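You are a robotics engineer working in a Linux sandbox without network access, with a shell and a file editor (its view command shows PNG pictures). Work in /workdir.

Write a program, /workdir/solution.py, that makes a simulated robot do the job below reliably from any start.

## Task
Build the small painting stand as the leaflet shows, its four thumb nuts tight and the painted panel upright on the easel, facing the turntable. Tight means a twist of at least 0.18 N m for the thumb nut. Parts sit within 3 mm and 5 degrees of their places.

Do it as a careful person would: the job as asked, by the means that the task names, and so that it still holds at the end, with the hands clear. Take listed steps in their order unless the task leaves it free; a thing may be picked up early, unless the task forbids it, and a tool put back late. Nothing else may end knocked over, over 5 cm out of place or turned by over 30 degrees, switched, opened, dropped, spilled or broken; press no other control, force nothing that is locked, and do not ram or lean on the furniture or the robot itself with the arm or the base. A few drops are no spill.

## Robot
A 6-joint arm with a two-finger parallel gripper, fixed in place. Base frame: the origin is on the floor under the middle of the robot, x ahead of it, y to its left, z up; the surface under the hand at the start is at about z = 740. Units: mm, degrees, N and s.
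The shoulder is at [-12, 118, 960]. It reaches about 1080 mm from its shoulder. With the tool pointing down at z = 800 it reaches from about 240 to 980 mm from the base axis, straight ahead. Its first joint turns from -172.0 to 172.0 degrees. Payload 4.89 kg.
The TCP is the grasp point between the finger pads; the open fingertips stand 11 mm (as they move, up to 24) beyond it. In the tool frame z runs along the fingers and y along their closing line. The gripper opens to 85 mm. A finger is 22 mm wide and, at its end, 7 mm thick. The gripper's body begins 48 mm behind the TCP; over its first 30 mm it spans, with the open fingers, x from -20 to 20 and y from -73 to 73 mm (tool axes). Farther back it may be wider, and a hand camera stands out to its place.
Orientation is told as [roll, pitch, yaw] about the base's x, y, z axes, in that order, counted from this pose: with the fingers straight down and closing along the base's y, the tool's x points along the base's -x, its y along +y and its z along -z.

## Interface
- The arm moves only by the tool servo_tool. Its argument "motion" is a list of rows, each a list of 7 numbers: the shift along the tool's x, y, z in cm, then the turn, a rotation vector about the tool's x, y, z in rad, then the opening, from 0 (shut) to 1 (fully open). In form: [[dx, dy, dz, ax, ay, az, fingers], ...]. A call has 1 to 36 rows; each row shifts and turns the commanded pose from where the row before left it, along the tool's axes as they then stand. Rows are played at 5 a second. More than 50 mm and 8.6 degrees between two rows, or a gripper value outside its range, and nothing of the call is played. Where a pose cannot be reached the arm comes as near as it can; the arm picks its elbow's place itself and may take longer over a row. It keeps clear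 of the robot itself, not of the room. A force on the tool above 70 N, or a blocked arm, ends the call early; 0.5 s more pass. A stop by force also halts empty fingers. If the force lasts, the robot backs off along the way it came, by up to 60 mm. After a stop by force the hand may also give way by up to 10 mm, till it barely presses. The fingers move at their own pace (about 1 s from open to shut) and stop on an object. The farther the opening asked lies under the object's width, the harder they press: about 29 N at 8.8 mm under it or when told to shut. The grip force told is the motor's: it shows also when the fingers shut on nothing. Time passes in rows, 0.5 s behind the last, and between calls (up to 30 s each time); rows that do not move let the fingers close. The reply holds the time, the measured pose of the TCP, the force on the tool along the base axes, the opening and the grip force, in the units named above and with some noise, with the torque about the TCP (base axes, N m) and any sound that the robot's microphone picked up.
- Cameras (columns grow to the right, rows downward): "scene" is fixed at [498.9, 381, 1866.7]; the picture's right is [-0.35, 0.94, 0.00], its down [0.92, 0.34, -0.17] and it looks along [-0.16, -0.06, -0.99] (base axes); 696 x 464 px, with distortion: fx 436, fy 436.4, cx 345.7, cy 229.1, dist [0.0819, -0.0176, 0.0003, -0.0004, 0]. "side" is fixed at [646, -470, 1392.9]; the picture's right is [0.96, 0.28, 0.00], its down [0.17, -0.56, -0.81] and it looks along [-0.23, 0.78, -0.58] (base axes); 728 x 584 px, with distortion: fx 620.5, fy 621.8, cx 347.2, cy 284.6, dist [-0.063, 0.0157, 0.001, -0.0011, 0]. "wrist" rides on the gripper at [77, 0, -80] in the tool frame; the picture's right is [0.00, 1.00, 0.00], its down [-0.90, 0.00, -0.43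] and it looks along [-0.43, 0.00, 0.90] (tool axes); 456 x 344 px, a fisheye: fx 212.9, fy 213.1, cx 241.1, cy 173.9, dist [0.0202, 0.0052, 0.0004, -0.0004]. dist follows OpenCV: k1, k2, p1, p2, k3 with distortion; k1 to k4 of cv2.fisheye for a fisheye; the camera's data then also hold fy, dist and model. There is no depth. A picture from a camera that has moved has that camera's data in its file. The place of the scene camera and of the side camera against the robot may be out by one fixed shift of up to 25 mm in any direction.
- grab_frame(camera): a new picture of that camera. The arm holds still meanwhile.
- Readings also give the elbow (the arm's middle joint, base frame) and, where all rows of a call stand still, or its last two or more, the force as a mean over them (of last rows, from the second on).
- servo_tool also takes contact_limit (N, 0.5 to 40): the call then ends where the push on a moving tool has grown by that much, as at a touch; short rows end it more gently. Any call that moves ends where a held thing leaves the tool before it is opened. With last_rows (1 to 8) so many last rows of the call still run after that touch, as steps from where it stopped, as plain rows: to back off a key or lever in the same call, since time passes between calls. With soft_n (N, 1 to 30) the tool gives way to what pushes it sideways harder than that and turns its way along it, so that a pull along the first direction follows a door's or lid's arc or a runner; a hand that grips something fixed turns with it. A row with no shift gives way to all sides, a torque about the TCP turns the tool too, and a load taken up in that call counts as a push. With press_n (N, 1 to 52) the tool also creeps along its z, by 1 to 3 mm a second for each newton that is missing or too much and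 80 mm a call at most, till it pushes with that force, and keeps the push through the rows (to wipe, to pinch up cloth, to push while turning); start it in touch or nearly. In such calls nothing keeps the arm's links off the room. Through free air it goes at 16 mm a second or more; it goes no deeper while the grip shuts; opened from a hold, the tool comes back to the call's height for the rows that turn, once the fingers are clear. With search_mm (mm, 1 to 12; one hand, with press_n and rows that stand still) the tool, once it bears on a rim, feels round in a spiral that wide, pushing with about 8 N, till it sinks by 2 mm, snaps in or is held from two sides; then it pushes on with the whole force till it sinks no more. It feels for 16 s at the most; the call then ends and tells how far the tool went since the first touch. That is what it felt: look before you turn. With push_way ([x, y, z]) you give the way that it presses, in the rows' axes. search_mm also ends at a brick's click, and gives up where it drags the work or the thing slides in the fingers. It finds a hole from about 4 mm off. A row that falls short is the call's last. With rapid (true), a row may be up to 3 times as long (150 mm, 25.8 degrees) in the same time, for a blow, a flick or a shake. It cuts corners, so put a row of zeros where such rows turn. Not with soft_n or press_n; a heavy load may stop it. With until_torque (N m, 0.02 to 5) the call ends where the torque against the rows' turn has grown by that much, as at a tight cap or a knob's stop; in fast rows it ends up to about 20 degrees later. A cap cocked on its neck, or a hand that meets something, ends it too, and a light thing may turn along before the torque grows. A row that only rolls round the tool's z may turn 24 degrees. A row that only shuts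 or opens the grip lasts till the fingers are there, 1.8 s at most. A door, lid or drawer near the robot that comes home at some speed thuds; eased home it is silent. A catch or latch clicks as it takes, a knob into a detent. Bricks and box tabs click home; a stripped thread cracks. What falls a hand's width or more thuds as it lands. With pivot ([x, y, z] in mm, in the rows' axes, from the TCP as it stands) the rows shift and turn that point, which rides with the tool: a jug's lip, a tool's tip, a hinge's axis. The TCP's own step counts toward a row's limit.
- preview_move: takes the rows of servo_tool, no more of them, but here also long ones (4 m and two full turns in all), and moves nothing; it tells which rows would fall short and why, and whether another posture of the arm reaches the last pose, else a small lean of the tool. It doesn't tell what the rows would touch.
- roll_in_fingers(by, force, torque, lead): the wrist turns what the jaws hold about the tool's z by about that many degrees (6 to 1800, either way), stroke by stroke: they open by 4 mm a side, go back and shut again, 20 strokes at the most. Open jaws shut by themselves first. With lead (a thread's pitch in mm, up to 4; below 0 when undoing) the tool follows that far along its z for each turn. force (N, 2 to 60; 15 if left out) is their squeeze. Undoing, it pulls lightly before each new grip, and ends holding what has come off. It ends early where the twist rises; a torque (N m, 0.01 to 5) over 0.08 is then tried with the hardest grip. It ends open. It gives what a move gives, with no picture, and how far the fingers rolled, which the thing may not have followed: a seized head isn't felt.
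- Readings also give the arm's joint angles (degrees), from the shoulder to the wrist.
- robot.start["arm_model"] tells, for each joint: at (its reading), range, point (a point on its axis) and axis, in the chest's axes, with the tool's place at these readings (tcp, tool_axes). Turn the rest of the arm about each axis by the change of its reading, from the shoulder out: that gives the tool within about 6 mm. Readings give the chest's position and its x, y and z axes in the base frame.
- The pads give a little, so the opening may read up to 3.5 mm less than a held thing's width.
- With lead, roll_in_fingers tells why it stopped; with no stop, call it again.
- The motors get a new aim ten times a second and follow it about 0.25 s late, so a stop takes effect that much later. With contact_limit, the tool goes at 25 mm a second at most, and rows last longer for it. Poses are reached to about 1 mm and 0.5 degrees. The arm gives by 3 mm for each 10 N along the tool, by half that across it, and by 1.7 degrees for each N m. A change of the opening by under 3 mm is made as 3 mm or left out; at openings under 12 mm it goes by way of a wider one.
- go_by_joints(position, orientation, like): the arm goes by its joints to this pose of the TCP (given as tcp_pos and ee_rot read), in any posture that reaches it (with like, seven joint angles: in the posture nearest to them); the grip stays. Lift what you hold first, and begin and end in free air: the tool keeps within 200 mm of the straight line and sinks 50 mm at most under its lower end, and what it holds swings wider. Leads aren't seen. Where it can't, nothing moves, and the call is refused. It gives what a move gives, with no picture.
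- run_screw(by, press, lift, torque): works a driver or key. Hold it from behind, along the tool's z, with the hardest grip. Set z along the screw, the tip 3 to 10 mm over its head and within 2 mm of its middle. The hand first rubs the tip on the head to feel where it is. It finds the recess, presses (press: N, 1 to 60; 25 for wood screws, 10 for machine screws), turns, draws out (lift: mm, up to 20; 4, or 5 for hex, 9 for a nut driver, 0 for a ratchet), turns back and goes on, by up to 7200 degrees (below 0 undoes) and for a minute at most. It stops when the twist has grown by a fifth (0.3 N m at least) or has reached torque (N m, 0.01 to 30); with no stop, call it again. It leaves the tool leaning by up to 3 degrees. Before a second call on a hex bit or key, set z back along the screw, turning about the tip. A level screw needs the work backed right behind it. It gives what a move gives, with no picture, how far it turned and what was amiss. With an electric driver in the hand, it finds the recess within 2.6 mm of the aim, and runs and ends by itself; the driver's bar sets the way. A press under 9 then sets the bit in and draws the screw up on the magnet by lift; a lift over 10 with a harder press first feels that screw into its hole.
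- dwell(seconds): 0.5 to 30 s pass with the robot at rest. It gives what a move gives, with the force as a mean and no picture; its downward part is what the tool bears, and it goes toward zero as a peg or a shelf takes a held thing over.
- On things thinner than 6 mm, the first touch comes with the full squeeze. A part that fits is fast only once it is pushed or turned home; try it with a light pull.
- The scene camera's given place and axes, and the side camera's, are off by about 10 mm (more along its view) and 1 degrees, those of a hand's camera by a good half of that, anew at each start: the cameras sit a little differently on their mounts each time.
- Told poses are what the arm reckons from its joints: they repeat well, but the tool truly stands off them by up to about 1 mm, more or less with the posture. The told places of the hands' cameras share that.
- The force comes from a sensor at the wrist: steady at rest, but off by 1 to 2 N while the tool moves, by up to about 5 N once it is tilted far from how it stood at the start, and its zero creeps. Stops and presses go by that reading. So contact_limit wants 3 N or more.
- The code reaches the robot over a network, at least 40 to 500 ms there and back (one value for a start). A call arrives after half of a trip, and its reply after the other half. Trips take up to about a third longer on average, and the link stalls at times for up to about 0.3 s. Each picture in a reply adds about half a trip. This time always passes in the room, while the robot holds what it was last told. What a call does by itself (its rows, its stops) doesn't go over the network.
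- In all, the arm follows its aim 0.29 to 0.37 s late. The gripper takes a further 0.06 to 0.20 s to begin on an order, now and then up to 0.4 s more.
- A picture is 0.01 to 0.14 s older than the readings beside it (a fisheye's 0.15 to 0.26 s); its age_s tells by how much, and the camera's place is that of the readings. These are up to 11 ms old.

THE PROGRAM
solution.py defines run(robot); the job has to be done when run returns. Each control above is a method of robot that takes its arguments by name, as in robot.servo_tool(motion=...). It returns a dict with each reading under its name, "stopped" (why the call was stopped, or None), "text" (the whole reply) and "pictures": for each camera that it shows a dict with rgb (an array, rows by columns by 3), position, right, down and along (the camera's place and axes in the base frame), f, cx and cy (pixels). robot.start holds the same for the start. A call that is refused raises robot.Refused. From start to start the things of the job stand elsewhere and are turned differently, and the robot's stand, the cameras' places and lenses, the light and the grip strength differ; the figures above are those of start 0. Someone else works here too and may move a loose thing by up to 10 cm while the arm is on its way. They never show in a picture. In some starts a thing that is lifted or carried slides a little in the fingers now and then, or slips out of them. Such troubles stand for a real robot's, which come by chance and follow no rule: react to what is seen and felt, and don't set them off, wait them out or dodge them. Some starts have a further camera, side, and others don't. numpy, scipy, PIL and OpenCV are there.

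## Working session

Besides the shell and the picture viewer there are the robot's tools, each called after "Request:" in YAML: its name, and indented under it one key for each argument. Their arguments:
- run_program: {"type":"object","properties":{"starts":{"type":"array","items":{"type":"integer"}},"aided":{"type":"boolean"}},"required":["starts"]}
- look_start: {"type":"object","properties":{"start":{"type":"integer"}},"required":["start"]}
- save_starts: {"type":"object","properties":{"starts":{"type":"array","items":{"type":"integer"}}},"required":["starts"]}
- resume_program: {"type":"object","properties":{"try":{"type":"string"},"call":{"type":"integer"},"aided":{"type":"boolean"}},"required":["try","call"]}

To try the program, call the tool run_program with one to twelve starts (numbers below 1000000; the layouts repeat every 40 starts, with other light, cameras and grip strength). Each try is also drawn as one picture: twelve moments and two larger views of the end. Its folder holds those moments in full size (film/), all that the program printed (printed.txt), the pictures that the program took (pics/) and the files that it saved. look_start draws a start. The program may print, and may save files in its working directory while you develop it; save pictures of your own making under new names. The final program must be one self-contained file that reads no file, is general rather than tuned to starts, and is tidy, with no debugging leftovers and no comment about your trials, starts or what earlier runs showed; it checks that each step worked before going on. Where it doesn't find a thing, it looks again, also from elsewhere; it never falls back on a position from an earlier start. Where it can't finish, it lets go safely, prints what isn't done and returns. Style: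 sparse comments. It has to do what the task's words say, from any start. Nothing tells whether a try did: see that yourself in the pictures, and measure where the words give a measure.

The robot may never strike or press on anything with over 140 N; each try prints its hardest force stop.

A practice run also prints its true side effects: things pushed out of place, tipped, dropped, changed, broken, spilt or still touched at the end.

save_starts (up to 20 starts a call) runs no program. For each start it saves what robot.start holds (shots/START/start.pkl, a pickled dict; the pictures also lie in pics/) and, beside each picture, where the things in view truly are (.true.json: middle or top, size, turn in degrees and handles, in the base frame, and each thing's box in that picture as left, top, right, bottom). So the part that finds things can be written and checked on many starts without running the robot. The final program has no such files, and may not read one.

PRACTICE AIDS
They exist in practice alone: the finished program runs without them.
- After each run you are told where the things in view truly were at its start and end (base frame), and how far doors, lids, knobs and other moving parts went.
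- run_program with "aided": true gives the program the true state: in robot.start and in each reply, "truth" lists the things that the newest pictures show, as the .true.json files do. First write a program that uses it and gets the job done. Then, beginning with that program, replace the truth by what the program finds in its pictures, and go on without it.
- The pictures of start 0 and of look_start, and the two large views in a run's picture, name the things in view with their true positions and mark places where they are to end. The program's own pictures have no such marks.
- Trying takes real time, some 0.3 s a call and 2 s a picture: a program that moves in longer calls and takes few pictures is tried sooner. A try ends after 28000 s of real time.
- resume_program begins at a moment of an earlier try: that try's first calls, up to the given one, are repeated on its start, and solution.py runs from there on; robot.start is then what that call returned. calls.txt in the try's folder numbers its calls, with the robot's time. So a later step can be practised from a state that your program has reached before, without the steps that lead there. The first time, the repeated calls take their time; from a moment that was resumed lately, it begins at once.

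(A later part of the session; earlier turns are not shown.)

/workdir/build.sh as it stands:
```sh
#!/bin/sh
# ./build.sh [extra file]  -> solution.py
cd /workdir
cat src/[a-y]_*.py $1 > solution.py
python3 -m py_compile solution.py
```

```bash
cd /workdir && cat src/h_survey.py src/g_arm.py src/a_zdebug.py
```

```text
# ---------------------------------------------------------------- telling what stands where

STOCK = {'nut': 4, 'bar': 2, 'cup': 1, 'dish': 1, 'turntable': 1}
BLOCK_HEIGHT, BASE_HEIGHT = 14, 11
LEVEL = (8, 8, 4, 0.2, 0.2, 6)
HALF_TURN = pose(R=turn(Z, 180))
RACK_PLACES = ([('rib', pose((x, -74, 0))) for x in (-60, -20)] + [('cheek', pose((x, -68, 0))) for x in (20, 60)]
               + [('panel', pose((0, 122, -13)))])
BAR_SLOTS = [pose((0, y, -7)) for y in (42, 82)]


def best(fits):
    return max(fits, key=lambda fit: fit.score, default=None)


def fit_at(room, kind, T, views, sigma=LEVEL, reaches=(5, 3, 2, 1.5), without=()):
    return Fit(kind, T, nearest(views, apply(T, SHAPES[kind].middle), 4), sigma, reaches, room.solids(*without))


def find_flat(room, chart, kind, lift=0, sigma=LEVEL):
    """The best fit of a large level thing, tried both ways round."""
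    fits = []
    for suit, T in chart.peaks(kind, UPRIGHT, room.table + lift, 5):
        for flip in (SAME, HALF_TURN):
            fits.append(fit_at(room, kind, T @ flip, chart.views, sigma, (9, 7, 5, 3, 2, 1.5)))
            fits[-1].score += suit + fits[-1].edge
    fit = best(fit for fit in fits if fit.edge > 0.25 and fit.count > 100)
    if not fit:
        raise Trouble(f'the {kind} is not to be seen')
    return fit


def add_backdrop(room, chart, outward):
    """Enters the table's outline, the leaflets that stand on it and the wall behind it."""
    steps = np.arange(-250, 251, chart.cell)
    x, y = np.meshgrid(steps, steps)
    inside = (np.abs(x) < 215) & (y > -70) & (y < -45)
    band = (np.abs(x) < 245) & (y > -100) & (y < -45) & ((np.abs(x) > 226) | (y < -80))
    peaks = chart.peaks('leaflet', RESTS['leaflet'][0], room.table, 8, [np.float32(inside), np.float32(band)],
                        room.table + 5)
    fits = [fit_at(room, 'leaflet', T, chart.views, (15, 15, 0.5, 1, 1, 4), (12, 8, 5, 3, 2)) for _, T in peaks
            if angle(np.cross(Z, T[:3, 0]), outward) < 35]
    for fit in sorted(fits, key=lambda fit: -fit.score):
        if fit.score > 0.5 and all(np.linalg.norm(fit.pose[:3, 3] - other.pose[:3, 3]) > 400
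                                   for other in room.all('leaflet')):
            slid = [fit_at(room, 'leaflet', fit.pose @ pose((x, 0, 0)), chart.views, (8, 1, 0.5, 0.2, 0.2, 0.2), (6,))
                    for x in range(-120, 121, 20)]
            room.add('leaflet', best(slid).pose)
    wood = chart.grid[cv2.blur(chart.layer('wood', round(room.table))[0], (7, 7)) > 0.6]
    frame = min((level(0, 0, room.table, heading(outward) - 90 + yaw) for yaw in range(-15, 16)),
                key=lambda T: np.ptp(np.percentile(wood @ T[:2, 1], (0.2, 99.8))))
    room.top = frame[:2, :2], *np.percentile(wood @ frame[:2, :2], (0.2, 99.8), axis=0)
    room.add('wall', frame @ pose((0, room.top[2][1] + 25, 0)))


def weigh(room, fit, *without):
    """Marks a fit down where it would be hidden, float, sink into something or rest in an unusual way."""
    shape = SHAPES[fit.kind]
    gap = Obstacles(room.solids(*without), room.table).gap(apply(fit.pose, shape.P))
    facing = sum(len(shape.edges(apply(inv(fit.pose), m.view.camera[:3, 3]))[0]) for m in fit.matches)
    fit.score -= (0.04 * ramp(fit.pose[2, 2], 1, -1) + 0.2 * ramp(abs(gap) if fit.kind in STOCK else gap - 4, 2, 7)
                  + 0.35 * ramp(fit.count / (facing + 1), 0.4, 0.15))
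    return fit


def find_loose(room, chart, kind, count, without=()):
    """Fits of a part in each way that it can rest, at the likeliest places; the best come first."""
    fits, shape = [], SHAPES[kind]
    for R in RESTS.get(kind, [UPRIGHT]):
        for _, T in chart.peaks(kind, R, room.table + 5, count):
            p = apply(T, shape.middle)
            T = resting(kind, T[:3, :3], *p[:2], room.floor(p, *without))
            flips = [T] if abs(R[2, 2]) > 0.9 and shape.round else [T, pose(p) @ HALF_TURN @ pose(-p) @ T]
            fits += [fit_at(room, kind, U, chart.views, (6, 6, 5, 2, 2, 10), without=without) for U in flips]
    return sorted((weigh(room, fit, *without) for fit in fits if fit.count > 25 and fit.colour > 0.15),
                  key=lambda fit: -fit.score)


def intrudes(room, fit, *without):
    """Whether the fit would lie inside another part."""
    shape = SHAPES[fit.kind]
    P = apply(fit.pose, shape.P[::3])
    for thing in room.things:
        if thing not in without and thing.kind in RESTS:
            if shape.round and thing.shape.round:
                if np.linalg.norm(thing.middle - P.mean(0)) < 0.6 * (shape.radius + thing.shape.radius):
                    return True
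            elif (thing.shape.distance(apply(inv(thing.pose), P)) < 1.5).mean() > 0.3:
                return True
    return False


def front_first(T, views):
    """Turns the base plate's pose so that its yellow FRONT mark lies towards -y."""
    patch = np.array([(x, y, 0) for x in range(-20, 21, 2) for y in range(-100, -72, 2)])[None]

    def yellow(U):
        return sum(1 - sample(view.maps['steel'], view.project(apply(U, patch))).mean()
                   for view in nearest(views, T[:3, 3], 4))

    return max((T, T @ HALF_TURN), key=yellow)


def painted_first(T, views, before):
    """Turns the panel's pose so that its painted face looks towards -y and the painted sea is at its foot."""
    face = np.array([(x, 0, z) for x in range(-55, 56, 10) for z in (20, 30, 40, 50, 120, 135, 150, 165)])
    sea = np.where(face[:, 2] < 89, 1, -1)

    def suit(U):
        total, P = -np.linalg.norm(U[:3, 3] - before[:3, 3]) / 100, apply(U, face)
        for view in views:
            blue = sample(view.maps['blue'], view.project(P[None]))[0]
            total += view.shows(P) @ (blue * sea - 0.12) * max(0, unit(P.mean(0) - view.camera[:3, 3]) @ U[:3, 1])
        note('paint', U, total)  #D
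        return total

    return max((T @ flip @ over for flip in (SAME, HALF_TURN) for over in (SAME, pose((0, 0, 178), turn(Y, 180)))),
               key=suit)


def take_stock(room, views, base):
    """Calibrates the camera and enters all that the views show into the room."""
    centre = unit(base[:3, 3] * (1, 1, 0)) * 580
    deck = find_flat(room, Chart(views, centre, 640, 4.0), 'deck', BLOCK_HEIGHT)
    (base, deck), _ = calibrate(views[0].mount, [('base', base), ('deck', deck.pose)], views)
    room.table = base[2, 3] - BASE_HEIGHT
    room.add('base', front_first(levelled(base), views))
    room.add('deck', best(fit_at(room, 'deck', deck @ flip, views) for flip in (SAME, HALF_TURN)).pose)
    coarse, fine = Chart(views, centre, 720, 4.0), Chart(views, centre, 600, 2.5)
    for kind, lift in (('board', 0), ('ring', BLOCK_HEIGHT), ('rack', 0)):
        fit = find_flat(room, coarse, kind, lift, (8, 8, 0.2, 0.05, 0.05, 6))
        note(kind, fit)  #D
        room.add(kind, fit.pose)
    for plate in room.all('deck', 'ring'):
        room.add(plate.kind + ' rest', plate.pose)
    rack = room.all('rack')[0]
    options = [[fit_at(room, kind, rack.pose @ flip @ T, views, (4, 4, 1, 1, 1, 2), (3, 2, 1.5))
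                for kind, T in RACK_PLACES] for flip in (SAME, HALF_TURN)]
    k = np.argmax([sum(fit.score for fit in fits) for fits in options])
    if np.median([fit.edge for fit in options[k]]) < 0.5:
        raise Trouble('the parts in the rack are not to be seen')
    rack.pose = rack.pose @ (HALF_TURN if k else SAME)
    for fit in options[k]:
        note(fit.kind, fit)  #D
        room.add(fit.kind, fit.pose)
    add_backdrop(room, coarse, rack.pose[:3, 1] * np.sign(rack.pose[:3, 1] @ centre))
    for kind in ('turntable', 'cup', 'dish', 'bar', 'nut'):
        fits = find_loose(room, fine, kind, 3 * STOCK[kind])
        for fit in fits:
            if len(room.all(kind)) < STOCK[kind] and fit.score > 0.2 and not intrudes(room, fit):
                note(kind, fit)  #D
                room.add(kind, fit.pose)
    bare = (coarse.layer('wood', round(room.table))[0] > 0.75).astype(np.uint8)
    space = cv2.distanceTransform(bare, cv2.DIST_L2, 3) * coarse.cell
    room.spots = np.dstack([coarse.grid, space])[::5, ::5][space[::5, ::5] > 30]


def settle(room, fit, views, *without):
    """Refits a part that stands nearly as it would on a level floor so that it does so exactly."""
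    R, middle = fit.pose[:3, :3], apply(fit.pose, SHAPES[fit.kind].middle)
    for rest in RESTS.get(fit.kind, [UPRIGHT]):
        up = R @ rest[2]
        if SHAPES[fit.kind].round and abs(rest[2, 2]) < 0.1:
            up = unit(Z - R[:, 2] * R[2, 2])
        if angle(up, Z) < 5:
            T = pose(middle, aligning(up, Z) @ R) @ pose(-SHAPES[fit.kind].middle)
            return fit_at(room, fit.kind, T, views, (3, 3, 2, 0.01, 0.01, 3), (2, 1.5), without)
    return fit


def colour_volume(room, thing, views, low, cell, size):
    """How well each cell of a box fits the part's colour; what other parts account for counts little."""
    P = (low + cell * np.moveaxis(np.indices(size), 0, -1)).reshape(size[0], -1, 3)
    total = 0
    for view in views:
        cap = np.ones(view.rgb.shape[:2], np.float32)
        for other in room.things:
            if other is not thing and COLOURS.get(other.kind, 'brown') != 'brown':
                points = apply(other.pose, other.shape.P)
                points = points[view.shows(points)]
                if len(points):
                    cv2.fillConvexPoly(cap, cv2.convexHull(view.project(points).astype(np.int32)), 0.45)
        uv, eye = view.project(P), view.camera[:3, 3]
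        behind = eye + (P - eye) * (eye[2] - room.table) / np.maximum(eye[2] - P[..., 2:], 1)
        own = sample(np.minimum(view.maps[COLOURS[thing.kind]], cap), uv)
        own = np.minimum(own, 0.3 + room.over_table(behind, 15))
        total = total + 0.3 + sample(view.clear, uv / 4) * (own - 0.3)
    return (total * room.over_table(P, -20)).reshape(size) / len(views)


def attitudes(room, thing, views, count=3000, cell=4.0):
    """Poses of a plate, at any slant, in which it fills what shows its colour; found by random climbing."""
    shape, chance, reach = thing.shape, np.random.default_rng(0), 110 + thing.shape.radius
    low, size = np.r_[thing.middle[:2] - reach, room.table - cell], np.array([2 * reach, 2 * reach, 220]) // cell
    volume = colour_volume(room, thing, views, low, cell, size.astype(int))
    volume[..., 0] = 0
    P = chance.uniform(shape.low - 14, shape.high + 14, (4000, 3)) - shape.middle
    P -= np.outer(P @ shape.axes[2], shape.axes[2])
    away = shape.distance(P + shape.middle)
    P = np.vstack([P[away < -1][:60], P[(away > 5) & (away < 14)][:40]])

    def suit(R, p):
        cells = np.clip((P @ R.as_matrix().swapaxes(1, 2) + (p - low)[:, None]) / cell + 0.5, 0, size - 1)
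        values = volume[tuple(np.moveaxis(cells.astype(int), -1, 0))]
        return values[:, :60].mean(1) - 0.6 * values[:, 60:].mean(1)

    odds = volume.ravel().astype(float) ** 6
    p = low + cell * np.c_[np.unravel_index(chance.choice(len(odds), count, p=odds / odds.sum()), volume.shape)]
    R = Rotation.from_quat(chance.normal(size=(count, 4)))
    score = suit(R, p)
    for step in np.geomspace(16, 1.5, 110):
        jump = chance.normal(0, step, (count, 6)) * (chance.random((count, 6)) < 0.5)
        S, q = R * Rotation.from_rotvec(jump[:, :3], degrees=True), p + jump[:, 3:]
        new = suit(S, q)
        better = (new > score)[:, None]
        R = Rotation.from_quat(np.where(better, S.as_quat(), R.as_quat()))
        p, score = np.where(better, q, p), np.maximum(new, score)
    found = []
    for k in np.argsort(-score)[:400]:
        T = pose(p[k], R[int(k)].as_matrix()) @ pose(-shape.middle)
        if len(found) < 24 and all(sum(apart(T, U)) > 14 for U in found):
            found.append(T)
    return found


def identify(room, thing, views):
    """The best fit of a loose part in close views, whichever way up it lies."""
    kind, shape, guess = thing.kind, thing.shape, thing.pose
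    fits = [fit_at(room, kind, guess, views, (5, 5, 3, 1, 1, 4), (7, 5, 3, 2, 1.5), [thing])]
    if shape.round or kind == 'bar' or fits[0].score < 0.7:
        chart = Chart(views, apply(guess, shape.middle), 130 + shape.radius, 2.0)
        fits += find_loose(room, chart, kind, 2, [thing])

    def merit(fit):
        return fit.score - 0.15 * ramp(np.linalg.norm(apply(fit.pose, shape.middle) - thing.middle), 20, 40)

    def tilted(T, *reaches):
        fit = fit_at(room, kind, T, views, (5, 5, 5, 15, 15, 8), (*reaches, 5, 3, 3, 2, 1.5), [thing])
        return weigh(room, settle(room, fit, views, thing), thing)

    fits = sorted((fit for fit in fits if not intrudes(room, fit, thing)), key=merit, reverse=True)
    fits = [tilted(fit.pose) for fit in fits[:4]]
    if kind in FAINT:
        fits.append(fit_at(room, kind, guess, views, (3, 3, 2, 3, 3, 3), (3, 3, 2, 1.5), [thing]))
        for fit in fits:
            if max(apart(fit.pose, guess)) < 8:
                fit.score = max(fit.score, fit.edge - 0.1)
    if max(map(merit, fits), default=0) < 0.7:
        if not shape.round:
            slanted = [tilted(T, 8) for T in attitudes(room, thing, views)]
            fits += [fit for fit in slanted if not intrudes(room, fit, thing)]
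        elif fits:
            T = max(fits, key=merit).pose
            middle = pose(apply(T, shape.middle))
            fits += [tilted(middle @ pose(R=turn(turn(Z, yaw) @ X, 25) @ R) @ pose(-shape.middle), 8, 5)
                     for R in (T[:3, :3], turn(Z, heading(T[:3, 0]))) for yaw in range(0, 360, 60)]
    return max((fit for fit in fits if fit.count > 25), key=merit, default=None)


# ---------------------------------------------------------------- moving

class Slipped(Trouble):
    """The held part left the fingers."""


class Lost(Trouble):
    """A part is nowhere to be seen."""


def reading_pose(reply):
    return pose(reply['tcp_pos'], Rotation.from_euler('xyz', reply['ee_rot'], degrees=True).as_matrix() @ DOWN)


def from_polar(v):
    radius, azimuth, z, lean_x, lean_y, roll = v
    return level(0, 0, z, azimuth) @ pose((radius, 0, 0), turn((lean_x, lean_y, 0), 1) @ turn(Z, roll) @ DOWN)


def apart(A, B):
    d = to_twist(inv(A) @ B)
    return np.linalg.norm(d[:3]), np.linalg.norm(d[3:])


class Arm:
    """Turns poses into rows, and keeps track of the commanded pose (aim) beside the measured one."""

    def __init__(self, robot):
        self.robot, self.linkage = robot, Linkage(robot.start)
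        self.read(robot.start)
        self.aim, self.aim_known, self.opening = self.pose, False, self.width
        self.mount = Mount(robot.start['pictures']['wrist']['rgb'])

    def read(self, reply):
        self.reply, self.pose = reply, reading_pose(reply)
        self.force, self.torque = np.array(reply['wrist_force']), np.array(reply['wrist_torque'])
        self.width, self.squeeze = reply['gripper_width'], reply['finger_force']
        return reply['stopped']

    def row(self, step=np.zeros(6)):
        return [float(v) for v in (*step[:3] / 10, *np.radians(step[3:]), min(1.0, self.opening / FULL_OPEN))]

    def play(self, rows, **options):
        try:
            stopped = self.read(self.robot.servo_tool(motion=rows, **options))
        except self.robot.Refused as refusal:
            raise Trouble(f'a move was refused: {refusal}') from None
        if stopped or 'press_n' in options or 'soft_n' in options:
            self.aim, self.aim_known = self.pose, False
        if stopped and 'left the tool' in stopped:
            raise Slipped('it slipped out of the fingers')
        return stopped

    def move(self, *path, step=40.0, rest=0, **options):
        """Goes through the poses in straight lines; returns why it stopped early, or None."""
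        stops = [self.aim]
        for T in path:
            last = stops[-1]
            shift, swing = apart(last, T)
            count = int(max(shift / step, swing / 8.4)) + 1
            stops += [between(last, T, (k + 1) / count) for k in range(count)]
        stops += stops[-1:] * rest
        for first in range(0, len(stops) - 1, 36):
            part = stops[first:first + 37]
            stopped = self.play([self.row(to_twist(inv(a) @ b)) for a, b in zip(part, part[1:])], **options)
            if stopped:
                return stopped
            self.aim = part[-1]
            shift, swing = apart(self.aim, self.pose)
            if shift > 15 or swing > 8 or 'out of reach' in self.reply['text']:
                self.aim, self.aim_known = self.pose, False
                raise Trouble('the arm fell short of its aim')
        return None

    def rolling(self, degrees, step=23.0):
        count = int(np.ceil(abs(degrees) / step))
        return [self.row(np.r_[0, 0, 0, Z * degrees / count])] * count

    def renew_aim(self):
        """Makes the commanded pose known again, by ordering the arm to where it stands."""
        if not self.aim_known or apart(self.aim, self.pose)[0] > 2:
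            self.aim, reply = self.pose, self.reply
            try:
                self.read(self.robot.go_by_joints(position=reply['tcp_pos'], orientation=reply['ee_rot'],
                                                  like=reply['joint angles']))
            except self.robot.Refused:
                return
            self.aim_known = True

    def set_fingers(self, opening):
        self.opening = float(np.clip(opening, 0, FULL_OPEN))
        self.play([self.row()])

    def feel(self):
        self.read(self.robot.dwell(seconds=0.5))
        return self.force

    def look(self):
        picture = self.robot.grab_frame(camera='wrist')['pictures']['wrist']
        self.mount.offsets.append(picture['position'] - (self.pose @ CAMERA)[:3, 3])
        note('pic', self.pose)  #D
        return View(picture, self.mount, self.width)

    def viewpoint(self, target, yaw, slant, distance):
        """The tool pose whose camera sees target along yaw, slant degrees off straight down."""
        T = tool_pose((0, 0, 0), yaw, slant - angle(CAMERA[:3, 2], Z))
        return shifted(T, target - apply(T @ CAMERA, (0, 0, distance)))

    def clearance(self, T, points, obstacles, limit=25.0):
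        """How far the tool's points and the wrist stay off the obstacles; negative where out of reach."""
        solution = self.linkage.solve(T)
        if solution is None:
            return -99.0
        return min(obstacles.gap(apply(T, points), limit), obstacles.gap(solution[1], limit + WRIST) - WRIST)

    def polar(self, T):
        """Radius, azimuth, height, lean and roll, the roll counted as the last joint turns."""
        azimuth = heading(T[:3, 3])
        R = turn(Z, -azimuth) @ T[:3, :3]
        lean = aligning(-Z, R[:, 2])
        solution = self.linkage.solve(T, margin=-3)
        near = -12 - solution[0][5] if solution else -12
        roll = near + wrap(heading((lean.T @ R @ DOWN)[:, 0]) - near)
        return np.r_[np.hypot(*T[:2, 3]), azimuth, T[2, 3], to_twist(pose(R=lean))[3:5], roll]

    def within_reach(self, v):
        for shift in (0, 15, 30, 50, 75, 100, 130, 160):
            T = from_polar(v + np.eye(6)[0] * shift * np.sign(650 - v[0]))
            if self.linkage.solve(T):
                break
        return T

    def route(self, start, goal, points, obstacles):
        """The lowest clear way from start to goal, round the robot's axis; None if there is none."""
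        a, b = self.polar(start), self.polar(goal)
        ends = [(T, self.clearance(T, points, obstacles), apply(T, points)[:, 2].min()) for T in (start, goal)]

        def clear(T, margin):
            gap, low = 20, obstacles.table + 62
            for end, end_gap, end_low in ends:
                away = np.linalg.norm(T[:2, 3] - end[:2, 3]) + apart(T, end)[1]
                gap, low = min(gap, min(end_gap, margin) - 1 + 0.4 * away), min(low, end_low - 2 + 0.6 * away)
            return apply(T, points)[:, 2].min() > low and self.clearance(T, points, obstacles) > max(gap, -2)

        for margin, rise in itertools.product((8, 1.5), (None, 0, 30, 60, 100, 150, 210, 280)):
            corners = [a, b]
            if rise is not None:
                corners[1:1] = [np.r_[v[:2], max(a[2], b[2]) + rise, v[3:]] for v in (a, b)]
            path = []
            for p, q in zip(corners, corners[1:]):
                d = np.abs(q - p)
                way = np.linalg.norm([d[0], np.radians(d[1]) * max(p[0], q[0]), d[2]])
                swing = np.linalg.norm([d[3], d[4], q[5] + q[1] - p[5] - p[1]])
                count = int(np.ceil(max(way / 44, swing / 8) - 0.01))
                leg = [self.within_reach(p + (q - p) * (k + 1) / count) for k in range(count)]
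                path += leg + leg[-1:]
            if all(clear(T, margin) for T in path):
                return path[:-2] + [goal]
        return None
import time  #D
np.set_printoptions(suppress=True, precision=1, linewidth=200)  #D
CLOCK = [0.0, 0]  #D
def P6(T): return np.r_[T[:3, 3], Rotation.from_matrix(T[:3, :3]).as_euler('xyz', degrees=True)].round(1)  #D
def show(v):  #D
    if hasattr(v, 'matches'): return f'<{P6(v.pose)} d{v.change.round(1)} e{v.edge:.2f} c{v.colour:.2f} s{v.score:.2f} n{v.count}>'  #D
    if isinstance(v, np.ndarray) and v.shape == (4, 4): return str(P6(v))  #D
    return f'{v:.2f}' if isinstance(v, float) else ' '.join(str(v).split())  #D
def note(*a):  #D
    with open('log.txt', 'a') as f: f.write(f'{CLOCK[1]:3d} {CLOCK[0]:5.0f} ' + ' '.join(' '.join(show(v).split()) for v in a) + '\n')  #D
def said(r): return ' '.join(l for l in r['text'].split('\n') if not l.startswith(('time','tcp_','ee_','wrist_','gripper_','finger_','joint','elbow','chest','mean f')))[:330]  #D
import pickle  #D
CK = [0]  #D
def save(b, what):  #D
    m = b.arm.mount; note('STEP', CK[0], what, 'cpu', time.process_time())  #D
    pickle.dump(dict(things=[(t.kind, t.pose, [k for k, s in enumerate(STEPS) if s is t.seat]) for t in b.room.things], table=b.room.table, spots=b.room.spots, top=b.room.top, mount=(m.offsets, m.fix, m.doubt, m.gain), aim=b.arm.aim, opening=b.arm.opening, call=CLOCK[1]), open(f'ck{CK[0]}.pkl', 'wb')); CK[0] += 1  #D
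class Spy:  #D
    def __init__(s, r): s.r = r; s.start = r.start; s.Refused = r.Refused  #D
    def __getattr__(s, n):  #D
        def f(**k):  #D
            o = getattr(s.r, n)(**k); CLOCK[1] += 1; CLOCK[0] = o.get('time', CLOCK[0])  #D
            if 'sound' in o.get('text', '') or 'heard' in o.get('text', ''): note('SOUND', said(o))  #D
            return o  #D
        return f  #D
```

```bash
cd /workdir && ./build.sh && python3 -c "import solution"
```

```text
(no output)
```

Request:
run_program:
  starts: [82,54,58,59,63,61,76,85,88,84,52,62]

```text
start 82: the program ran to its end; ended at 1936 s after 1011 calls; force stops 0; side effects: none; picture: runs/026_start82/film.png
truly, at the start (base frame, mm): steel base plate middle [436.0, 350.0, 772.0], turned 25.0 degrees; truss rib middle [448.0, 125.0, 768.0], turned -45.0 degrees; truss rib middle [476.0, 97.0, 768.0], turned -45.0 degrees; deck plate middle [220.0, 471.0, 758.0], turned -40.0 degrees; ring arm middle [745.0, 118.0, 757.0], turned -38.0 degrees; easel cheek middle [508.0, 73.0, 812.0], turned -45.0 degrees; easel cheek middle [537.0, 45.0, 812.0], turned -45.0 degrees; cross bar middle [625.0, 361.0, 751.0], turned 138.0 degrees; cross bar middle [699.0, 283.0, 751.0], turned 24.0 degrees; small turntable middle [391.0, 558.0, 750.0], turned 116.0 degrees; rinse cup middle [223.0, 778.0, 766.0], turned 73.0 degrees; palette dish middle [139.0, 629.0, 762.0], turned -45.0 degrees; painted panel middle [632.0, 225.0, 834.0], turned -45.0 degrees; thumb nut middle [-4.0, 436.0, 748.0], turned -171.0 degrees; thumb nut middle [36.0, 405.0, 748.0], turned 95.0 degrees; thumb nut middle [319.0, 644.0, 748.0], turned 38.0 degrees
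truly, at the end (base frame, mm): steel base plate middle [435.0, 350.0, 772.0], turned 25.0 degrees; truss rib middle [498.0, 379.0, 761.0], turned 25.0 degrees; truss rib middle [371.0, 320.0, 761.0], turned -155.0 degrees; deck plate middle [434.0, 350.0, 781.0], turned 25.0 degrees; ring arm middle [526.0, 393.0, 787.0], turned 25.0 degrees; easel cheek middle [364.0, 386.0, 839.0], turned 25.0 degrees; easel cheek middle [452.0, 427.0, 839.0], turned 25.0 degrees; cross bar middle [403.0, 416.0, 896.0], turned -155.0 degrees; cross bar middle [396.0, 433.0, 824.0], turned -155.0 degrees; small turntable middle [458.0, 297.0, 787.0], turned 100.0 degrees; rinse cup middle [556.0, 362.0, 790.0], turned 38.0 degrees; palette dish middle [517.0, 432.0, 794.0], turned -74.0 degrees; painted panel middle [411.0, 400.0, 882.0], turned 25.0 degrees; thumb nut middle [409.0, 238.0, 793.0], turned 133.0 degrees; thumb nut middle [460.0, 461.0, 798.0], turned -47.0 degrees; thumb nut middle [536.0, 297.0, 798.0], turned -26.0 degrees
The painting stand is built.

start 54: the program ran to its end; ended at 1656 s after 643 calls; force stops 0; side effects: none; picture: runs/026_start54/film.png
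truly, at the start (base frame, mm): steel base plate middle [372.0, 439.0, 772.0], turned -142.0 degrees; truss rib middle [412.0, 231.0, 768.0], turned -45.0 degrees; truss rib middle [441.0, 203.0, 768.0], turned -45.0 degrees; deck plate middle [198.0, 585.0, 758.0], turned -42.0 degrees; ring arm middle [578.0, 100.0, 757.0], turned -44.0 degrees; easel cheek middle [473.0, 179.0, 812.0], turned -45.0 degrees; easel cheek middle [501.0, 151.0, 812.0], turned -45.0 degrees; cross bar middle [474.0, 329.0, 751.0], turned -135.0 degrees; cross bar middle [584.0, 470.0, 751.0], turned 148.0 degrees; small turntable middle [54.0, 686.0, 754.0], turned -45.0 degrees; rinse cup middle [266.0, 786.0, 766.0], turned -20.0 degrees; palette dish middle [378.0, 690.0, 749.0], turned -46.0 degrees; painted panel middle [597.0, 331.0, 834.0], turned -45.0 degrees; thumb nut middle [38.0, 542.0, 748.0], turned 84.0 degrees; thumb nut middle [-51.0, 669.0, 748.0], turned -153.0 degrees; thumb nut middle [117.0, 423.0, 748.0], turned -101.0 degrees
truly, at the end (base frame, mm): steel base plate middle [372.0, 439.0, 772.0], turned -142.0 degrees; truss rib middle [317.0, 396.0, 761.0], turned 38.0 degrees; truss rib middle [428.0, 481.0, 761.0], turned 38.0 degrees; deck plate middle [372.0, 439.0, 781.0], turned -142.0 degrees; ring arm middle [293.0, 377.0, 787.0], turned -142.0 degrees; easel cheek middle [448.0, 420.0, 839.0], turned -142.0 degrees; easel cheek middle [372.0, 361.0, 839.0], turned -142.0 degrees; cross bar middle [474.0, 329.0, 751.0], turned -135.0 degrees; cross bar middle [428.0, 367.0, 824.0], turned -142.0 degrees; small turntable middle [54.0, 686.0, 754.0], turned -45.0 degrees; rinse cup middle [266.0, 786.0, 766.0], turned -20.0 degrees; palette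 dish middle [378.0, 690.0, 749.0], turned -46.0 degrees; painted panel middle [596.0, 330.0, 834.0], turned -45.0 degrees; thumb nut middle [262.0, 467.0, 798.0], turned 27.0 degrees; thumb nut middle [482.0, 411.0, 793.0], turned 94.0 degrees; thumb nut middle [372.0, 325.0, 798.0], turned -165.0 degrees
Stopped, as there is no room to grip the bar. Not done: fitting 1 x bar, fitting 1 x cup, fitting 1 x dish, fitting 1 x turntable, fitting 1 x panel.

start 58: the program ran to its end; ended at 1580 s after 750 calls; force stops 0; side effects: none; picture: runs/026_start58/film.png
truly, at the start (base frame, mm): steel base plate middle [406.0, 494.0, 772.0], turned -27.0 degrees; truss rib middle [535.0, 341.0, 768.0], turned -44.0 degrees; truss rib middle [564.0, 313.0, 768.0], turned -44.0 degrees; deck plate middle [263.0, 662.0, 758.0], turned -43.0 degrees; ring arm middle [723.0, 223.0, 757.0], turned -40.0 degrees; easel cheek middle [597.0, 289.0, 812.0], turned -44.0 degrees; easel cheek middle [625.0, 262.0, 812.0], turned -44.0 degrees; cross bar middle [617.0, 566.0, 751.0], turned -67.0 degrees; cross bar middle [686.0, 410.0, 762.0], turned -44.0 degrees; small turntable middle [132.0, 564.0, 750.0], turned -89.0 degrees; rinse cup middle [222.0, 944.0, 766.0], turned -84.0 degrees; palette dish middle [318.0, 824.0, 749.0], turned 137.0 degrees; painted panel middle [718.0, 443.0, 834.0], turned -44.0 degrees; thumb nut middle [164.0, 820.0, 760.0], turned -5.0 degrees; thumb nut middle [141.0, 754.0, 760.0], turned -2.0 degrees; thumb nut middle [203.0, 425.0, 748.0], turned -23.0 degrees
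truly, at the end (base frame, mm): steel base plate middle [405.0, 495.0, 772.0], turned -27.0 degrees; truss rib middle [468.0, 463.0, 761.0], turned -27.0 degrees; truss rib middle [343.0, 527.0, 761.0], turned -27.0 degrees; deck plate middle [406.0, 495.0, 781.0], turned -27.0 degrees; ring arm middle [496.0, 449.0, 787.0], turned -27.0 degrees; easel cheek middle [392.0, 572.0, 839.0], turned -27.0 degrees; easel cheek middle [477.0, 528.0, 839.0], turned -27.0 degrees; cross bar middle [447.0, 576.0, 824.0], turned -27.0 degrees; cross bar middle [439.0, 560.0, 896.0], turned -27.0 degrees; small turntable middle [379.0, 444.0, 787.0], turned -116.0 degrees; rinse cup middle [490.0, 406.0, 790.0], turned -135.0 degrees; palette dish middle [521.0, 481.0, 794.0], turned 140.0 degrees; painted panel middle [431.0, 543.0, 882.0], turned -27.0 degrees; thumb nut middle [509.0, 543.0, 798.0], turned -57.0 degrees; thumb nut middle [427.0, 383.0, 798.0], turned -59.0 degrees; thumb nut middle [384.0, 607.0, 793.0], turned -72.0 degrees
The painting stand is built.

start 59: the program ran to its end; ended at 1562 s after 694 calls; force stops 0; side effects: none; picture: runs/026_start59/film.png
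truly, at the start (base frame, mm): steel base plate middle [371.0, 476.0, 772.0], turned 125.0 degrees; truss rib middle [489.0, 311.0, 768.0], turned -44.0 degrees; truss rib middle [518.0, 283.0, 768.0], turned -44.0 degrees; deck plate middle [244.0, 664.0, 758.0], turned -48.0 degrees; ring arm middle [673.0, 193.0, 757.0], turned -39.0 degrees; easel cheek middle [551.0, 260.0, 812.0], turned -44.0 degrees; easel cheek middle [580.0, 232.0, 812.0], turned -44.0 degrees; cross bar middle [448.0, 342.0, 751.0], turned 55.0 degrees; cross bar middle [572.0, 530.0, 751.0], turned 103.0 degrees; small turntable middle [163.0, 821.0, 754.0], turned -47.0 degrees; rinse cup middle [469.0, 674.0, 766.0], turned -110.0 degrees; palette dish middle [166.0, 499.0, 749.0], turned -77.0 degrees; painted panel middle [672.0, 413.0, 834.0], turned -44.0 degrees; thumb nut middle [351.0, 771.0, 748.0], turned 174.0 degrees; thumb nut middle [137.0, 877.0, 748.0], turned 48.0 degrees; thumb nut middle [253.0, 915.0, 760.0], turned -56.0 degrees
truly, at the end (base frame, mm): steel base plate middle [371.0, 475.0, 772.0], turned 125.0 degrees; truss rib middle [331.0, 533.0, 761.0], turned -55.0 degrees; truss rib middle [410.0, 417.0, 761.0], turned -55.0 degrees; deck plate middle [371.0, 475.0, 781.0], turned 125.0 degrees; ring arm middle [312.0, 558.0, 787.0], turned 125.0 degrees; easel cheek middle [292.0, 479.0, 839.0], turned 125.0 degrees; easel cheek middle [347.0, 401.0, 839.0], turned 125.0 degrees; cross bar middle [311.0, 434.0, 896.0], turned 125.0 degrees; cross bar middle [297.0, 423.0, 824.0], turned 125.0 degrees; small turntable middle [418.0, 508.0, 787.0], turned -71.0 degrees; rinse cup middle [336.0, 594.0, 790.0], turned -106.0 degrees; palette dish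 middle [274.0, 542.0, 794.0], turned -87.0 degrees; painted panel middle [326.0, 444.0, 882.0], turned 125.0 degrees; thumb nut middle [257.0, 481.0, 798.0], turned 145.0 degrees; thumb nut middle [484.0, 469.0, 793.0], turned -56.0 degrees; thumb nut middle [337.0, 366.0, 793.0], turned 23.0 degrees
The painting stand is built.

start 63: the program ran to its end; ended at 1838 s after 787 calls; force stops 0; side effects: none; picture: runs/026_start63/film.png
truly, at the start (base frame, mm): steel base plate middle [588.0, 539.0, 772.0], turned 48.0 degrees; truss rib middle [599.0, 274.0, 768.0], turned -43.0 degrees; truss rib middle [629.0, 247.0, 768.0], turned -43.0 degrees; deck plate middle [318.0, 579.0, 758.0], turned -40.0 degrees; ring arm middle [773.0, 149.0, 757.0], turned -43.0 degrees; easel cheek middle [662.0, 224.0, 812.0], turned -43.0 degrees; easel cheek middle [691.0, 197.0, 812.0], turned -43.0 degrees; cross bar middle [535.0, 394.0, 751.0], turned 126.0 degrees; cross bar middle [445.0, 287.0, 751.0], turned -14.0 degrees; small turntable middle [434.0, 876.0, 750.0], turned 91.0 degrees; rinse cup middle [278.0, 800.0, 778.0], turned -39.0 degrees; palette dish middle [453.0, 730.0, 749.0], turned -84.0 degrees; painted panel middle [779.0, 381.0, 834.0], turned -43.0 degrees; thumb nut middle [337.0, 404.0, 748.0], turned 149.0 degrees; thumb nut middle [184.0, 730.0, 760.0], turned -7.0 degrees; thumb nut middle [175.0, 488.0, 748.0], turned 129.0 degrees
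truly, at the end (base frame, mm): steel base plate middle [588.0, 538.0, 772.0], turned 48.0 degrees; truss rib middle [635.0, 590.0, 761.0], turned -133.0 degrees; truss rib middle [540.0, 487.0, 761.0], turned -132.0 degrees; deck plate middle [588.0, 539.0, 781.0], turned 47.0 degrees; ring arm middle [655.0, 613.0, 787.0], turned 48.0 degrees; easel cheek middle [510.0, 546.0, 839.0], turned 47.0 degrees; easel cheek middle [574.0, 617.0, 839.0], turned 47.0 degrees; cross bar middle [534.0, 588.0, 896.0], turned 47.0 degrees; cross bar middle [520.0, 601.0, 824.0], turned 47.0 degrees; small turntable middle [630.0, 500.0, 787.0], turned 63.0 degrees; rinse cup middle [695.0, 598.0, 790.0], turned -66.0 degrees; palette dish middle [632.0, 647.0, 794.0], turned -77.0 degrees; painted panel middle [548.0, 577.0, 882.0], turned 47.0 degrees; thumb nut middle [569.0, 651.0, 798.0], turned 123.0 degrees; thumb nut middle [607.0, 426.0, 793.0], turned -68.0 degrees; thumb nut middle [702.0, 529.0, 798.0], turned 57.0 degrees
The painting stand is built.

start 61: the program ran to its end; ended at 1422 s after 607 calls; force stops 2, the hardest at 110 N; side effects: none; picture: runs/026_start61/film.png
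truly, at the start (base frame, mm): steel base plate middle [506.0, 508.0, 772.0], turned 69.0 degrees; truss rib middle [513.0, 261.0, 768.0], turned -44.0 degrees; truss rib middle [542.0, 233.0, 768.0], turned -44.0 degrees; deck plate middle [296.0, 631.0, 758.0], turned -45.0 degrees; ring arm middle [781.0, 196.0, 757.0], turned -43.0 degrees; easel cheek middle [575.0, 210.0, 812.0], turned -44.0 degrees; easel cheek middle [604.0, 182.0, 812.0], turned -44.0 degrees; cross bar middle [707.0, 397.0, 751.0], turned -44.0 degrees; cross bar middle [663.0, 331.0, 762.0], turned -44.0 degrees; small turntable middle [141.0, 707.0, 754.0], turned -50.0 degrees; rinse cup middle [274.0, 870.0, 766.0], turned 75.0 degrees; palette dish middle [362.0, 837.0, 749.0], turned 42.0 degrees; painted panel middle [695.0, 364.0, 834.0], turned -44.0 degrees; thumb nut middle [92.0, 623.0, 760.0], turned -26.0 degrees; thumb nut middle [60.0, 563.0, 748.0], turned -176.0 degrees; thumb nut middle [183.0, 767.0, 760.0], turned 92.0 degrees
truly, at the end (base frame, mm): steel base plate middle [505.0, 508.0, 772.0], turned 69.0 degrees; truss rib middle [529.0, 574.0, 761.0], turned -111.0 degrees; truss rib middle [479.0, 443.0, 761.0], turned -111.0 degrees; deck plate middle [505.0, 509.0, 781.0], turned 69.0 degrees; ring arm middle [540.0, 603.0, 787.0], turned 69.0 degrees; easel cheek middle [429.0, 486.0, 839.0], turned 69.0 degrees; easel cheek middle [464.0, 576.0, 839.0], turned 69.0 degrees; cross bar middle [784.0, 431.0, 751.0], turned -71.0 degrees; cross bar middle [419.0, 542.0, 824.0], turned 69.0 degrees; small turntable middle [141.0, 707.0, 754.0], turned -50.0 degrees; rinse cup middle [274.0, 870.0, 766.0], turned 75.0 degrees; palette dish middle [362.0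, 837.0, 749.0], turned 42.0 degrees; painted panel middle [782.0, 391.0, 840.0], turned -71.0 degrees; thumb nut middle [446.0, 606.0, 798.0], turned -80.0 degrees; thumb nut middle [564.0, 411.0, 793.0], turned 120.0 degrees; thumb nut middle [396.0, 475.0, 793.0], turned 56.0 degrees
Stopped, as the arm fell short of its aim. Not done: fitting 1 x bar, fitting 1 x cup, fitting 1 x dish, fitting 1 x turntable, fitting 1 x panel.

start 76: the program ran to its end; ended at 1779 s after 740 calls; force stops 0; side effects: none; picture: runs/026_start76/film.png
truly, at the start (base frame, mm): steel base plate middle [397.0, 442.0, 772.0], turned -42.0 degrees; truss rib middle [448.0, 196.0, 768.0], turned -45.0 degrees; truss rib middle [476.0, 168.0, 768.0], turned -45.0 degrees; deck plate middle [227.0, 544.0, 758.0], turned -46.0 degrees; ring arm middle [659.0, 89.0, 757.0], turned -50.0 degrees; easel cheek middle [508.0, 144.0, 812.0], turned -45.0 degrees; easel cheek middle [537.0, 115.0, 812.0], turned -45.0 degrees; cross bar middle [445.0, 232.0, 751.0], turned -133.0 degrees; cross bar middle [356.0, 210.0, 751.0], turned -138.0 degrees; small turntable middle [89.0, 651.0, 754.0], turned -45.0 degrees; rinse cup middle [182.0, 783.0, 778.0], turned 91.0 degrees; palette dish middle [260.0, 741.0, 752.0], turned -178.0 degrees; painted panel middle [632.0, 295.0, 834.0], turned -45.0 degrees; thumb nut middle [71.0, 498.0, 748.0], turned 0.0 degrees; thumb nut middle [93.0, 441.0, 748.0], turned 72.0 degrees; thumb nut middle [110.0, 759.0, 748.0], turned 30.0 degrees
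truly, at the end (base frame, mm): steel base plate middle [397.0, 441.0, 772.0], turned -42.0 degrees; truss rib middle [448.0, 394.0, 761.0], turned -42.0 degrees; truss rib middle [345.0, 488.0, 761.0], turned -42.0 degrees; deck plate middle [397.0, 442.0, 781.0], turned -42.0 degrees; ring arm middle [472.0, 374.0, 787.0], turned -43.0 degrees; easel cheek middle [475.0, 455.0, 839.0], turned -42.0 degrees; easel cheek middle [404.0, 520.0, 839.0], turned -42.0 degrees; cross bar middle [447.0, 496.0, 896.0], turned -42.0 degrees; cross bar middle [460.0, 509.0, 824.0], turned -42.0 degrees; small turntable middle [358.0, 399.0, 787.0], turned -72.0 degrees; rinse cup middle [455.0, 335.0, 790.0], turned 49.0 degrees; palette dish middle [506.0, 398.0, 794.0], turned -155.0 degrees; painted panel middle [434.0, 483.0, 882.0], turned -42.0 degrees; thumb nut middle [388.0, 328.0, 798.0], turned -71.0 degrees; thumb nut middle [509.0, 461.0, 798.0], turned 13.0 degrees; thumb nut middle [285.0, 422.0, 793.0], turned -73.0 degrees
The painting stand is built.

start 85: the program ran to its end; ended at 1798 s after 815 calls; force stops 0; side effects: none; picture: runs/026_start85/film.png
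truly, at the start (base frame, mm): steel base plate middle [485.0, 447.0, 772.0], turned -39.0 degrees; truss rib middle [554.0, 231.0, 768.0], turned -45.0 degrees; truss rib middle [582.0, 203.0, 768.0], turned -45.0 degrees; deck plate middle [347.0, 609.0, 758.0], turned -54.0 degrees; ring arm middle [821.0, 183.0, 757.0], turned -51.0 degrees; easel cheek middle [614.0, 179.0, 812.0], turned -45.0 degrees; easel cheek middle [643.0, 151.0, 812.0], turned -45.0 degrees; cross bar middle [585.0, 342.0, 751.0], turned -120.0 degrees; cross bar middle [421.0, 272.0, 751.0], turned -19.0 degrees; small turntable middle [170.0, 691.0, 754.0], turned -45.0 degrees; rinse cup middle [421.0, 787.0, 766.0], turned 64.0 degrees; palette dish middle [286.0, 820.0, 761.0], turned -162.0 degrees; painted panel middle [738.0, 331.0, 834.0], turned -45.0 degrees; thumb nut middle [206.0, 466.0, 748.0], turned 44.0 degrees; thumb nut middle [200.0, 771.0, 760.0], turned -89.0 degrees; thumb nut middle [376.0, 854.0, 748.0], turned -40.0 degrees
truly, at the end (base frame, mm): steel base plate middle [484.0, 447.0, 772.0], turned -39.0 degrees; truss rib middle [538.0, 403.0, 761.0], turned -39.0 degrees; truss rib middle [430.0, 492.0, 761.0], turned -39.0 degrees; deck plate middle [484.0, 448.0, 781.0], turned -39.0 degrees; ring arm middle [562.0, 385.0, 787.0], turned -39.0 degrees; easel cheek middle [486.0, 527.0, 839.0], turned -39.0 degrees; easel cheek middle [560.0, 466.0, 839.0], turned -39.0 degrees; cross bar middle [541.0, 519.0, 824.0], turned 140.0 degrees; cross bar middle [530.0, 505.0, 896.0], turned -40.0 degrees; small turntable middle [446.0, 403.0, 787.0], turned -82.0 degrees; rinse cup middle [549.0, 344.0, 790.0], turned 41.0 degrees; palette dish middle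 [594.0, 410.0, 794.0], turned -171.0 degrees; painted panel middle [519.0, 491.0, 882.0], turned -40.0 degrees; thumb nut middle [373.0, 421.0, 793.0], turned 15.0 degrees; thumb nut middle [481.0, 333.0, 798.0], turned -167.0 degrees; thumb nut middle [486.0, 561.0, 793.0], turned -64.0 degrees
The painting stand is built.

start 88: the program ran to its end; ended at 799 s after 367 calls; force stops 0; side effects: none; picture: runs/026_start88/film.png
truly, at the start (base frame, mm): steel base plate middle [342.0, 418.0, 772.0], turned 175.0 degrees; truss rib middle [371.0, 178.0, 768.0], turned -45.0 degrees; truss rib middle [399.0, 150.0, 768.0], turned -45.0 degrees; deck plate middle [153.0, 571.0, 758.0], turned -50.0 degrees; ring arm middle [630.0, 134.0, 757.0], turned -43.0 degrees; easel cheek middle [431.0, 126.0, 812.0], turned -45.0 degrees; easel cheek middle [459.0, 97.0, 812.0], turned -45.0 degrees; cross bar middle [319.0, 178.0, 743.0], turned -134.0 degrees; cross bar middle [551.0, 450.0, 751.0], turned 121.0 degrees; small turntable middle [18.0, 651.0, 754.0], turned -45.0 degrees; rinse cup middle [250.0, 710.0, 766.0], turned 127.0 degrees; palette dish middle [81.0, 795.0, 752.0], turned 81.0 degrees; painted panel middle [555.0, 277.0, 834.0], turned -45.0 degrees; thumb nut middle [120.0, 323.0, 748.0], turned -70.0 degrees; thumb nut middle [-47.0, 684.0, 748.0], turned 91.0 degrees; thumb nut middle [17.0, 420.0, 748.0], turned -155.0 degrees
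truly, at the end (base frame, mm): steel base plate middle [342.0, 421.0, 772.0], turned 176.0 degrees; truss rib middle [273.0, 426.0, 761.0], turned -4.0 degrees; truss rib middle [412.0, 416.0, 761.0], turned -4.0 degrees; deck plate middle [343.0, 420.0, 781.0], turned 176.0 degrees; ring arm middle [241.0, 429.0, 788.0], turned 175.0 degrees; easel cheek middle [432.0, 125.0, 812.0], turned -45.0 degrees; easel cheek middle [460.0, 97.0, 812.0], turned -45.0 degrees; cross bar middle [319.0, 178.0, 743.0], turned -134.0 degrees; cross bar middle [551.0, 450.0, 751.0], turned 121.0 degrees; small turntable middle [18.0, 651.0, 754.0], turned -45.0 degrees; rinse cup middle [250.0, 710.0, 766.0], turned 127.0 degrees; palette dish middle [81.0, 795.0, 752.0], turned 81.0 degrees; painted panel middle [553.0, 275.0, 834.0], turned -45.0 degrees; thumb nut middle [121.0, 321.0, 748.0], turned -59.0 degrees; thumb nut middle [-45.0, 684.0, 748.0], turned 105.0 degrees; thumb nut middle [17.0, 420.0, 748.0], turned -156.0 degrees
Stopped, as it does not go in. Not done: fitting 4 x nut, fitting 2 x cheek, fitting 2 x bar, fitting 1 x cup, fitting 1 x dish, fitting 1 x turntable, fitting 1 x panel, tightening the nuts.

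start 84: the program ran to its end; ended at 1861 s after 830 calls; force stops 0; side effects: none; picture: runs/026_start84/film.png
truly, at the start (base frame, mm): steel base plate middle [368.0, 485.0, 772.0], turned -53.0 degrees; truss rib middle [439.0, 322.0, 768.0], turned -37.0 degrees; truss rib middle [471.0, 298.0, 768.0], turned -37.0 degrees; deck plate middle [268.0, 676.0, 758.0], turned -48.0 degrees; ring arm middle [757.0, 285.0, 757.0], turned -59.0 degrees; easel cheek middle [506.0, 279.0, 812.0], turned -37.0 degrees; easel cheek middle [538.0, 254.0, 812.0], turned -37.0 degrees; cross bar middle [618.0, 557.0, 751.0], turned -66.0 degrees; cross bar middle [519.0, 676.0, 751.0], turned 127.0 degrees; small turntable middle [91.0, 756.0, 754.0], turned -45.0 degrees; rinse cup middle [303.0, 882.0, 766.0], turned 31.0 degrees; palette dish middle [141.0, 805.0, 762.0], turned -45.0 degrees; painted panel middle [608.0, 446.0, 834.0], turned -37.0 degrees; thumb nut middle [148.0, 495.0, 748.0], turned 60.0 degrees; thumb nut middle [56.0, 590.0, 748.0], turned -59.0 degrees; thumb nut middle [43.0, 656.0, 760.0], turned 10.0 degrees
truly, at the end (base frame, mm): steel base plate middle [367.0, 485.0, 772.0], turned -53.0 degrees; truss rib middle [409.0, 429.0, 761.0], turned -53.0 degrees; truss rib middle [326.0, 541.0, 761.0], turned -53.0 degrees; deck plate middle [367.0, 485.0, 781.0], turned -53.0 degrees; ring arm middle [428.0, 404.0, 787.0], turned -54.0 degrees; easel cheek middle [446.0, 483.0, 839.0], turned -53.0 degrees; easel cheek middle [388.0, 560.0, 839.0], turned -53.0 degrees; cross bar middle [440.0, 539.0, 824.0], turned -53.0 degrees; cross bar middle [426.0, 528.0, 896.0], turned 127.0 degrees; small turntable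 middle [321.0, 449.0, 787.0], turned -83.0 degrees; rinse cup middle [404.0, 368.0, 790.0], turned 1.0 degrees; palette dish middle [465.0, 421.0, 794.0], turned -69.0 degrees; painted panel middle [410.0, 519.0, 882.0], turned -53.0 degrees; thumb nut middle [398.0, 594.0, 793.0], turned 19.0 degrees; thumb nut middle [253.0, 487.0, 793.0], turned -101.0 degrees; thumb nut middle [481.0, 482.0, 798.0], turned -51.0 degrees
The painting stand is built.

start 52: the program ran to its end; ended at 1741 s after 913 calls; force stops 0; side effects: none; picture: runs/026_start52/film.png
truly, at the start (base frame, mm): steel base plate middle [386.0, 545.0, 772.0], turned 33.0 degrees; truss rib middle [380.0, 311.0, 768.0], turned -47.0 degrees; truss rib middle [407.0, 281.0, 768.0], turned -47.0 degrees; deck plate middle [191.0, 676.0, 758.0], turned -47.0 degrees; ring arm middle [639.0, 209.0, 757.0], turned -53.0 degrees; easel cheek middle [438.0, 256.0, 812.0], turned -47.0 degrees; easel cheek middle [466.0, 226.0, 812.0], turned -47.0 degrees; cross bar middle [505.0, 344.0, 762.0], turned -47.0 degrees; cross bar middle [616.0, 456.0, 751.0], turned -60.0 degrees; small turntable middle [324.0, 895.0, 750.0], turned 134.0 degrees; rinse cup middle [283.0, 808.0, 766.0], turned -35.0 degrees; palette dish middle [118.0, 487.0, 749.0], turned -5.0 degrees; painted panel middle [568.0, 402.0, 834.0], turned -47.0 degrees; thumb nut middle [217.0, 445.0, 748.0], turned 120.0 degrees; thumb nut middle [17.0, 584.0, 748.0], turned -19.0 degrees; thumb nut middle [323.0, 743.0, 748.0], turned -98.0 degrees
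truly, at the end (base frame, mm): steel base plate middle [385.0, 545.0, 772.0], turned 33.0 degrees; truss rib middle [444.0, 583.0, 761.0], turned 33.0 degrees; truss rib middle [326.0, 507.0, 761.0], turned 33.0 degrees; deck plate middle [385.0, 545.0, 781.0], turned 33.0 degrees; ring arm middle [470.0, 601.0, 787.0], turned 33.0 degrees; easel cheek middle [311.0, 572.0, 839.0], turned 33.0 degrees; easel cheek middle [391.0, 624.0, 839.0], turned 33.0 degrees; cross bar middle [335.0, 622.0, 824.0], turned 33.0 degrees; cross bar middle [345.0, 607.0, 896.0], turned -147.0 degrees; small turntable middle [416.0, 496.0, 787.0], turned 108.0 degrees; rinse cup middle [504.0, 576.0, 790.0], turned -61.0 degrees; palette dish middle [455.0, 639.0, 794.0], turned -32.0 degrees; painted panel middle [355.0, 592.0, 882.0], turned 33.0 degrees; thumb nut middle [395.0, 658.0, 798.0], turned 92.0 degrees; thumb nut middle [493.0, 507.0, 798.0], turned -79.0 degrees; thumb nut middle [375.0, 431.0, 793.0], turned -144.0 degrees
The painting stand is built.

start 62: the program ran to its end; ended at 1589 s after 793 calls; force stops 0; side effects: none; picture: runs/026_start62/film.png
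truly, at the start (base frame, mm): steel base plate middle [731.0, 80.0, 772.0], turned -92.0 degrees; truss rib middle [658.0, -138.0, 768.0], turned -89.0 degrees; truss rib middle [658.0, -178.0, 768.0], turned -89.0 degrees; deck plate middle [753.0, 285.0, 758.0], turned -89.0 degrees; ring arm middle [751.0, -356.0, 757.0], turned -92.0 degrees; easel cheek middle [664.0, -218.0, 812.0], turned -89.0 degrees; easel cheek middle [665.0, -258.0, 812.0], turned -89.0 degrees; cross bar middle [931.0, -132.0, 751.0], turned 99.0 degrees; cross bar middle [823.0, -43.0, 751.0], turned 174.0 degrees; small turntable middle [558.0, 195.0, 750.0], turned -127.0 degrees; rinse cup middle [952.0, 427.0, 764.0], turned 89.0 degrees; palette dish middle [949.0, 236.0, 749.0], turned 147.0 degrees; painted panel middle [859.0, -196.0, 834.0], turned -89.0 degrees; thumb nut middle [554.0, 329.0, 748.0], turned -142.0 degrees; thumb nut middle [910.0, 331.0, 748.0], turned -127.0 degrees; thumb nut middle [716.0, 507.0, 748.0], turned 106.0 degrees
truly, at the end (base frame, mm): steel base plate middle [731.0, 81.0, 772.0], turned -92.0 degrees; truss rib middle [729.0, 11.0, 761.0], turned -92.0 degrees; truss rib middle [733.0, 151.0, 761.0], turned -92.0 degrees; deck plate middle [732.0, 81.0, 781.0], turned -92.0 degrees; ring arm middle [728.0, -20.0, 787.0], turned -92.0 degrees; easel cheek middle [795.0, 127.0, 839.0], turned -92.0 degrees; easel cheek middle [792.0, 31.0, 839.0], turned -92.0 degrees; cross bar middle [804.0, 78.0, 896.0], turned -92.0 degrees; cross bar middle [822.0, 78.0, 824.0], turned -92.0 degrees; small turntable middle [673.0, 82.0, 787.0], turned -126.0 degrees; rinse cup middle [687.0, -34.0, 790.0], turned 74.0 degrees; palette dish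 middle [767.0, -30.0, 794.0], turned 175.0 degrees; painted panel middle [786.0, 80.0, 882.0], turned -92.0 degrees; thumb nut middle [819.0, 8.0, 798.0], turned 163.0 degrees; thumb nut middle [639.0, 14.0, 798.0], turned -174.0 degrees; thumb nut middle [823.0, 148.0, 793.0], turned 13.0 degrees
The painting stand is built.
```

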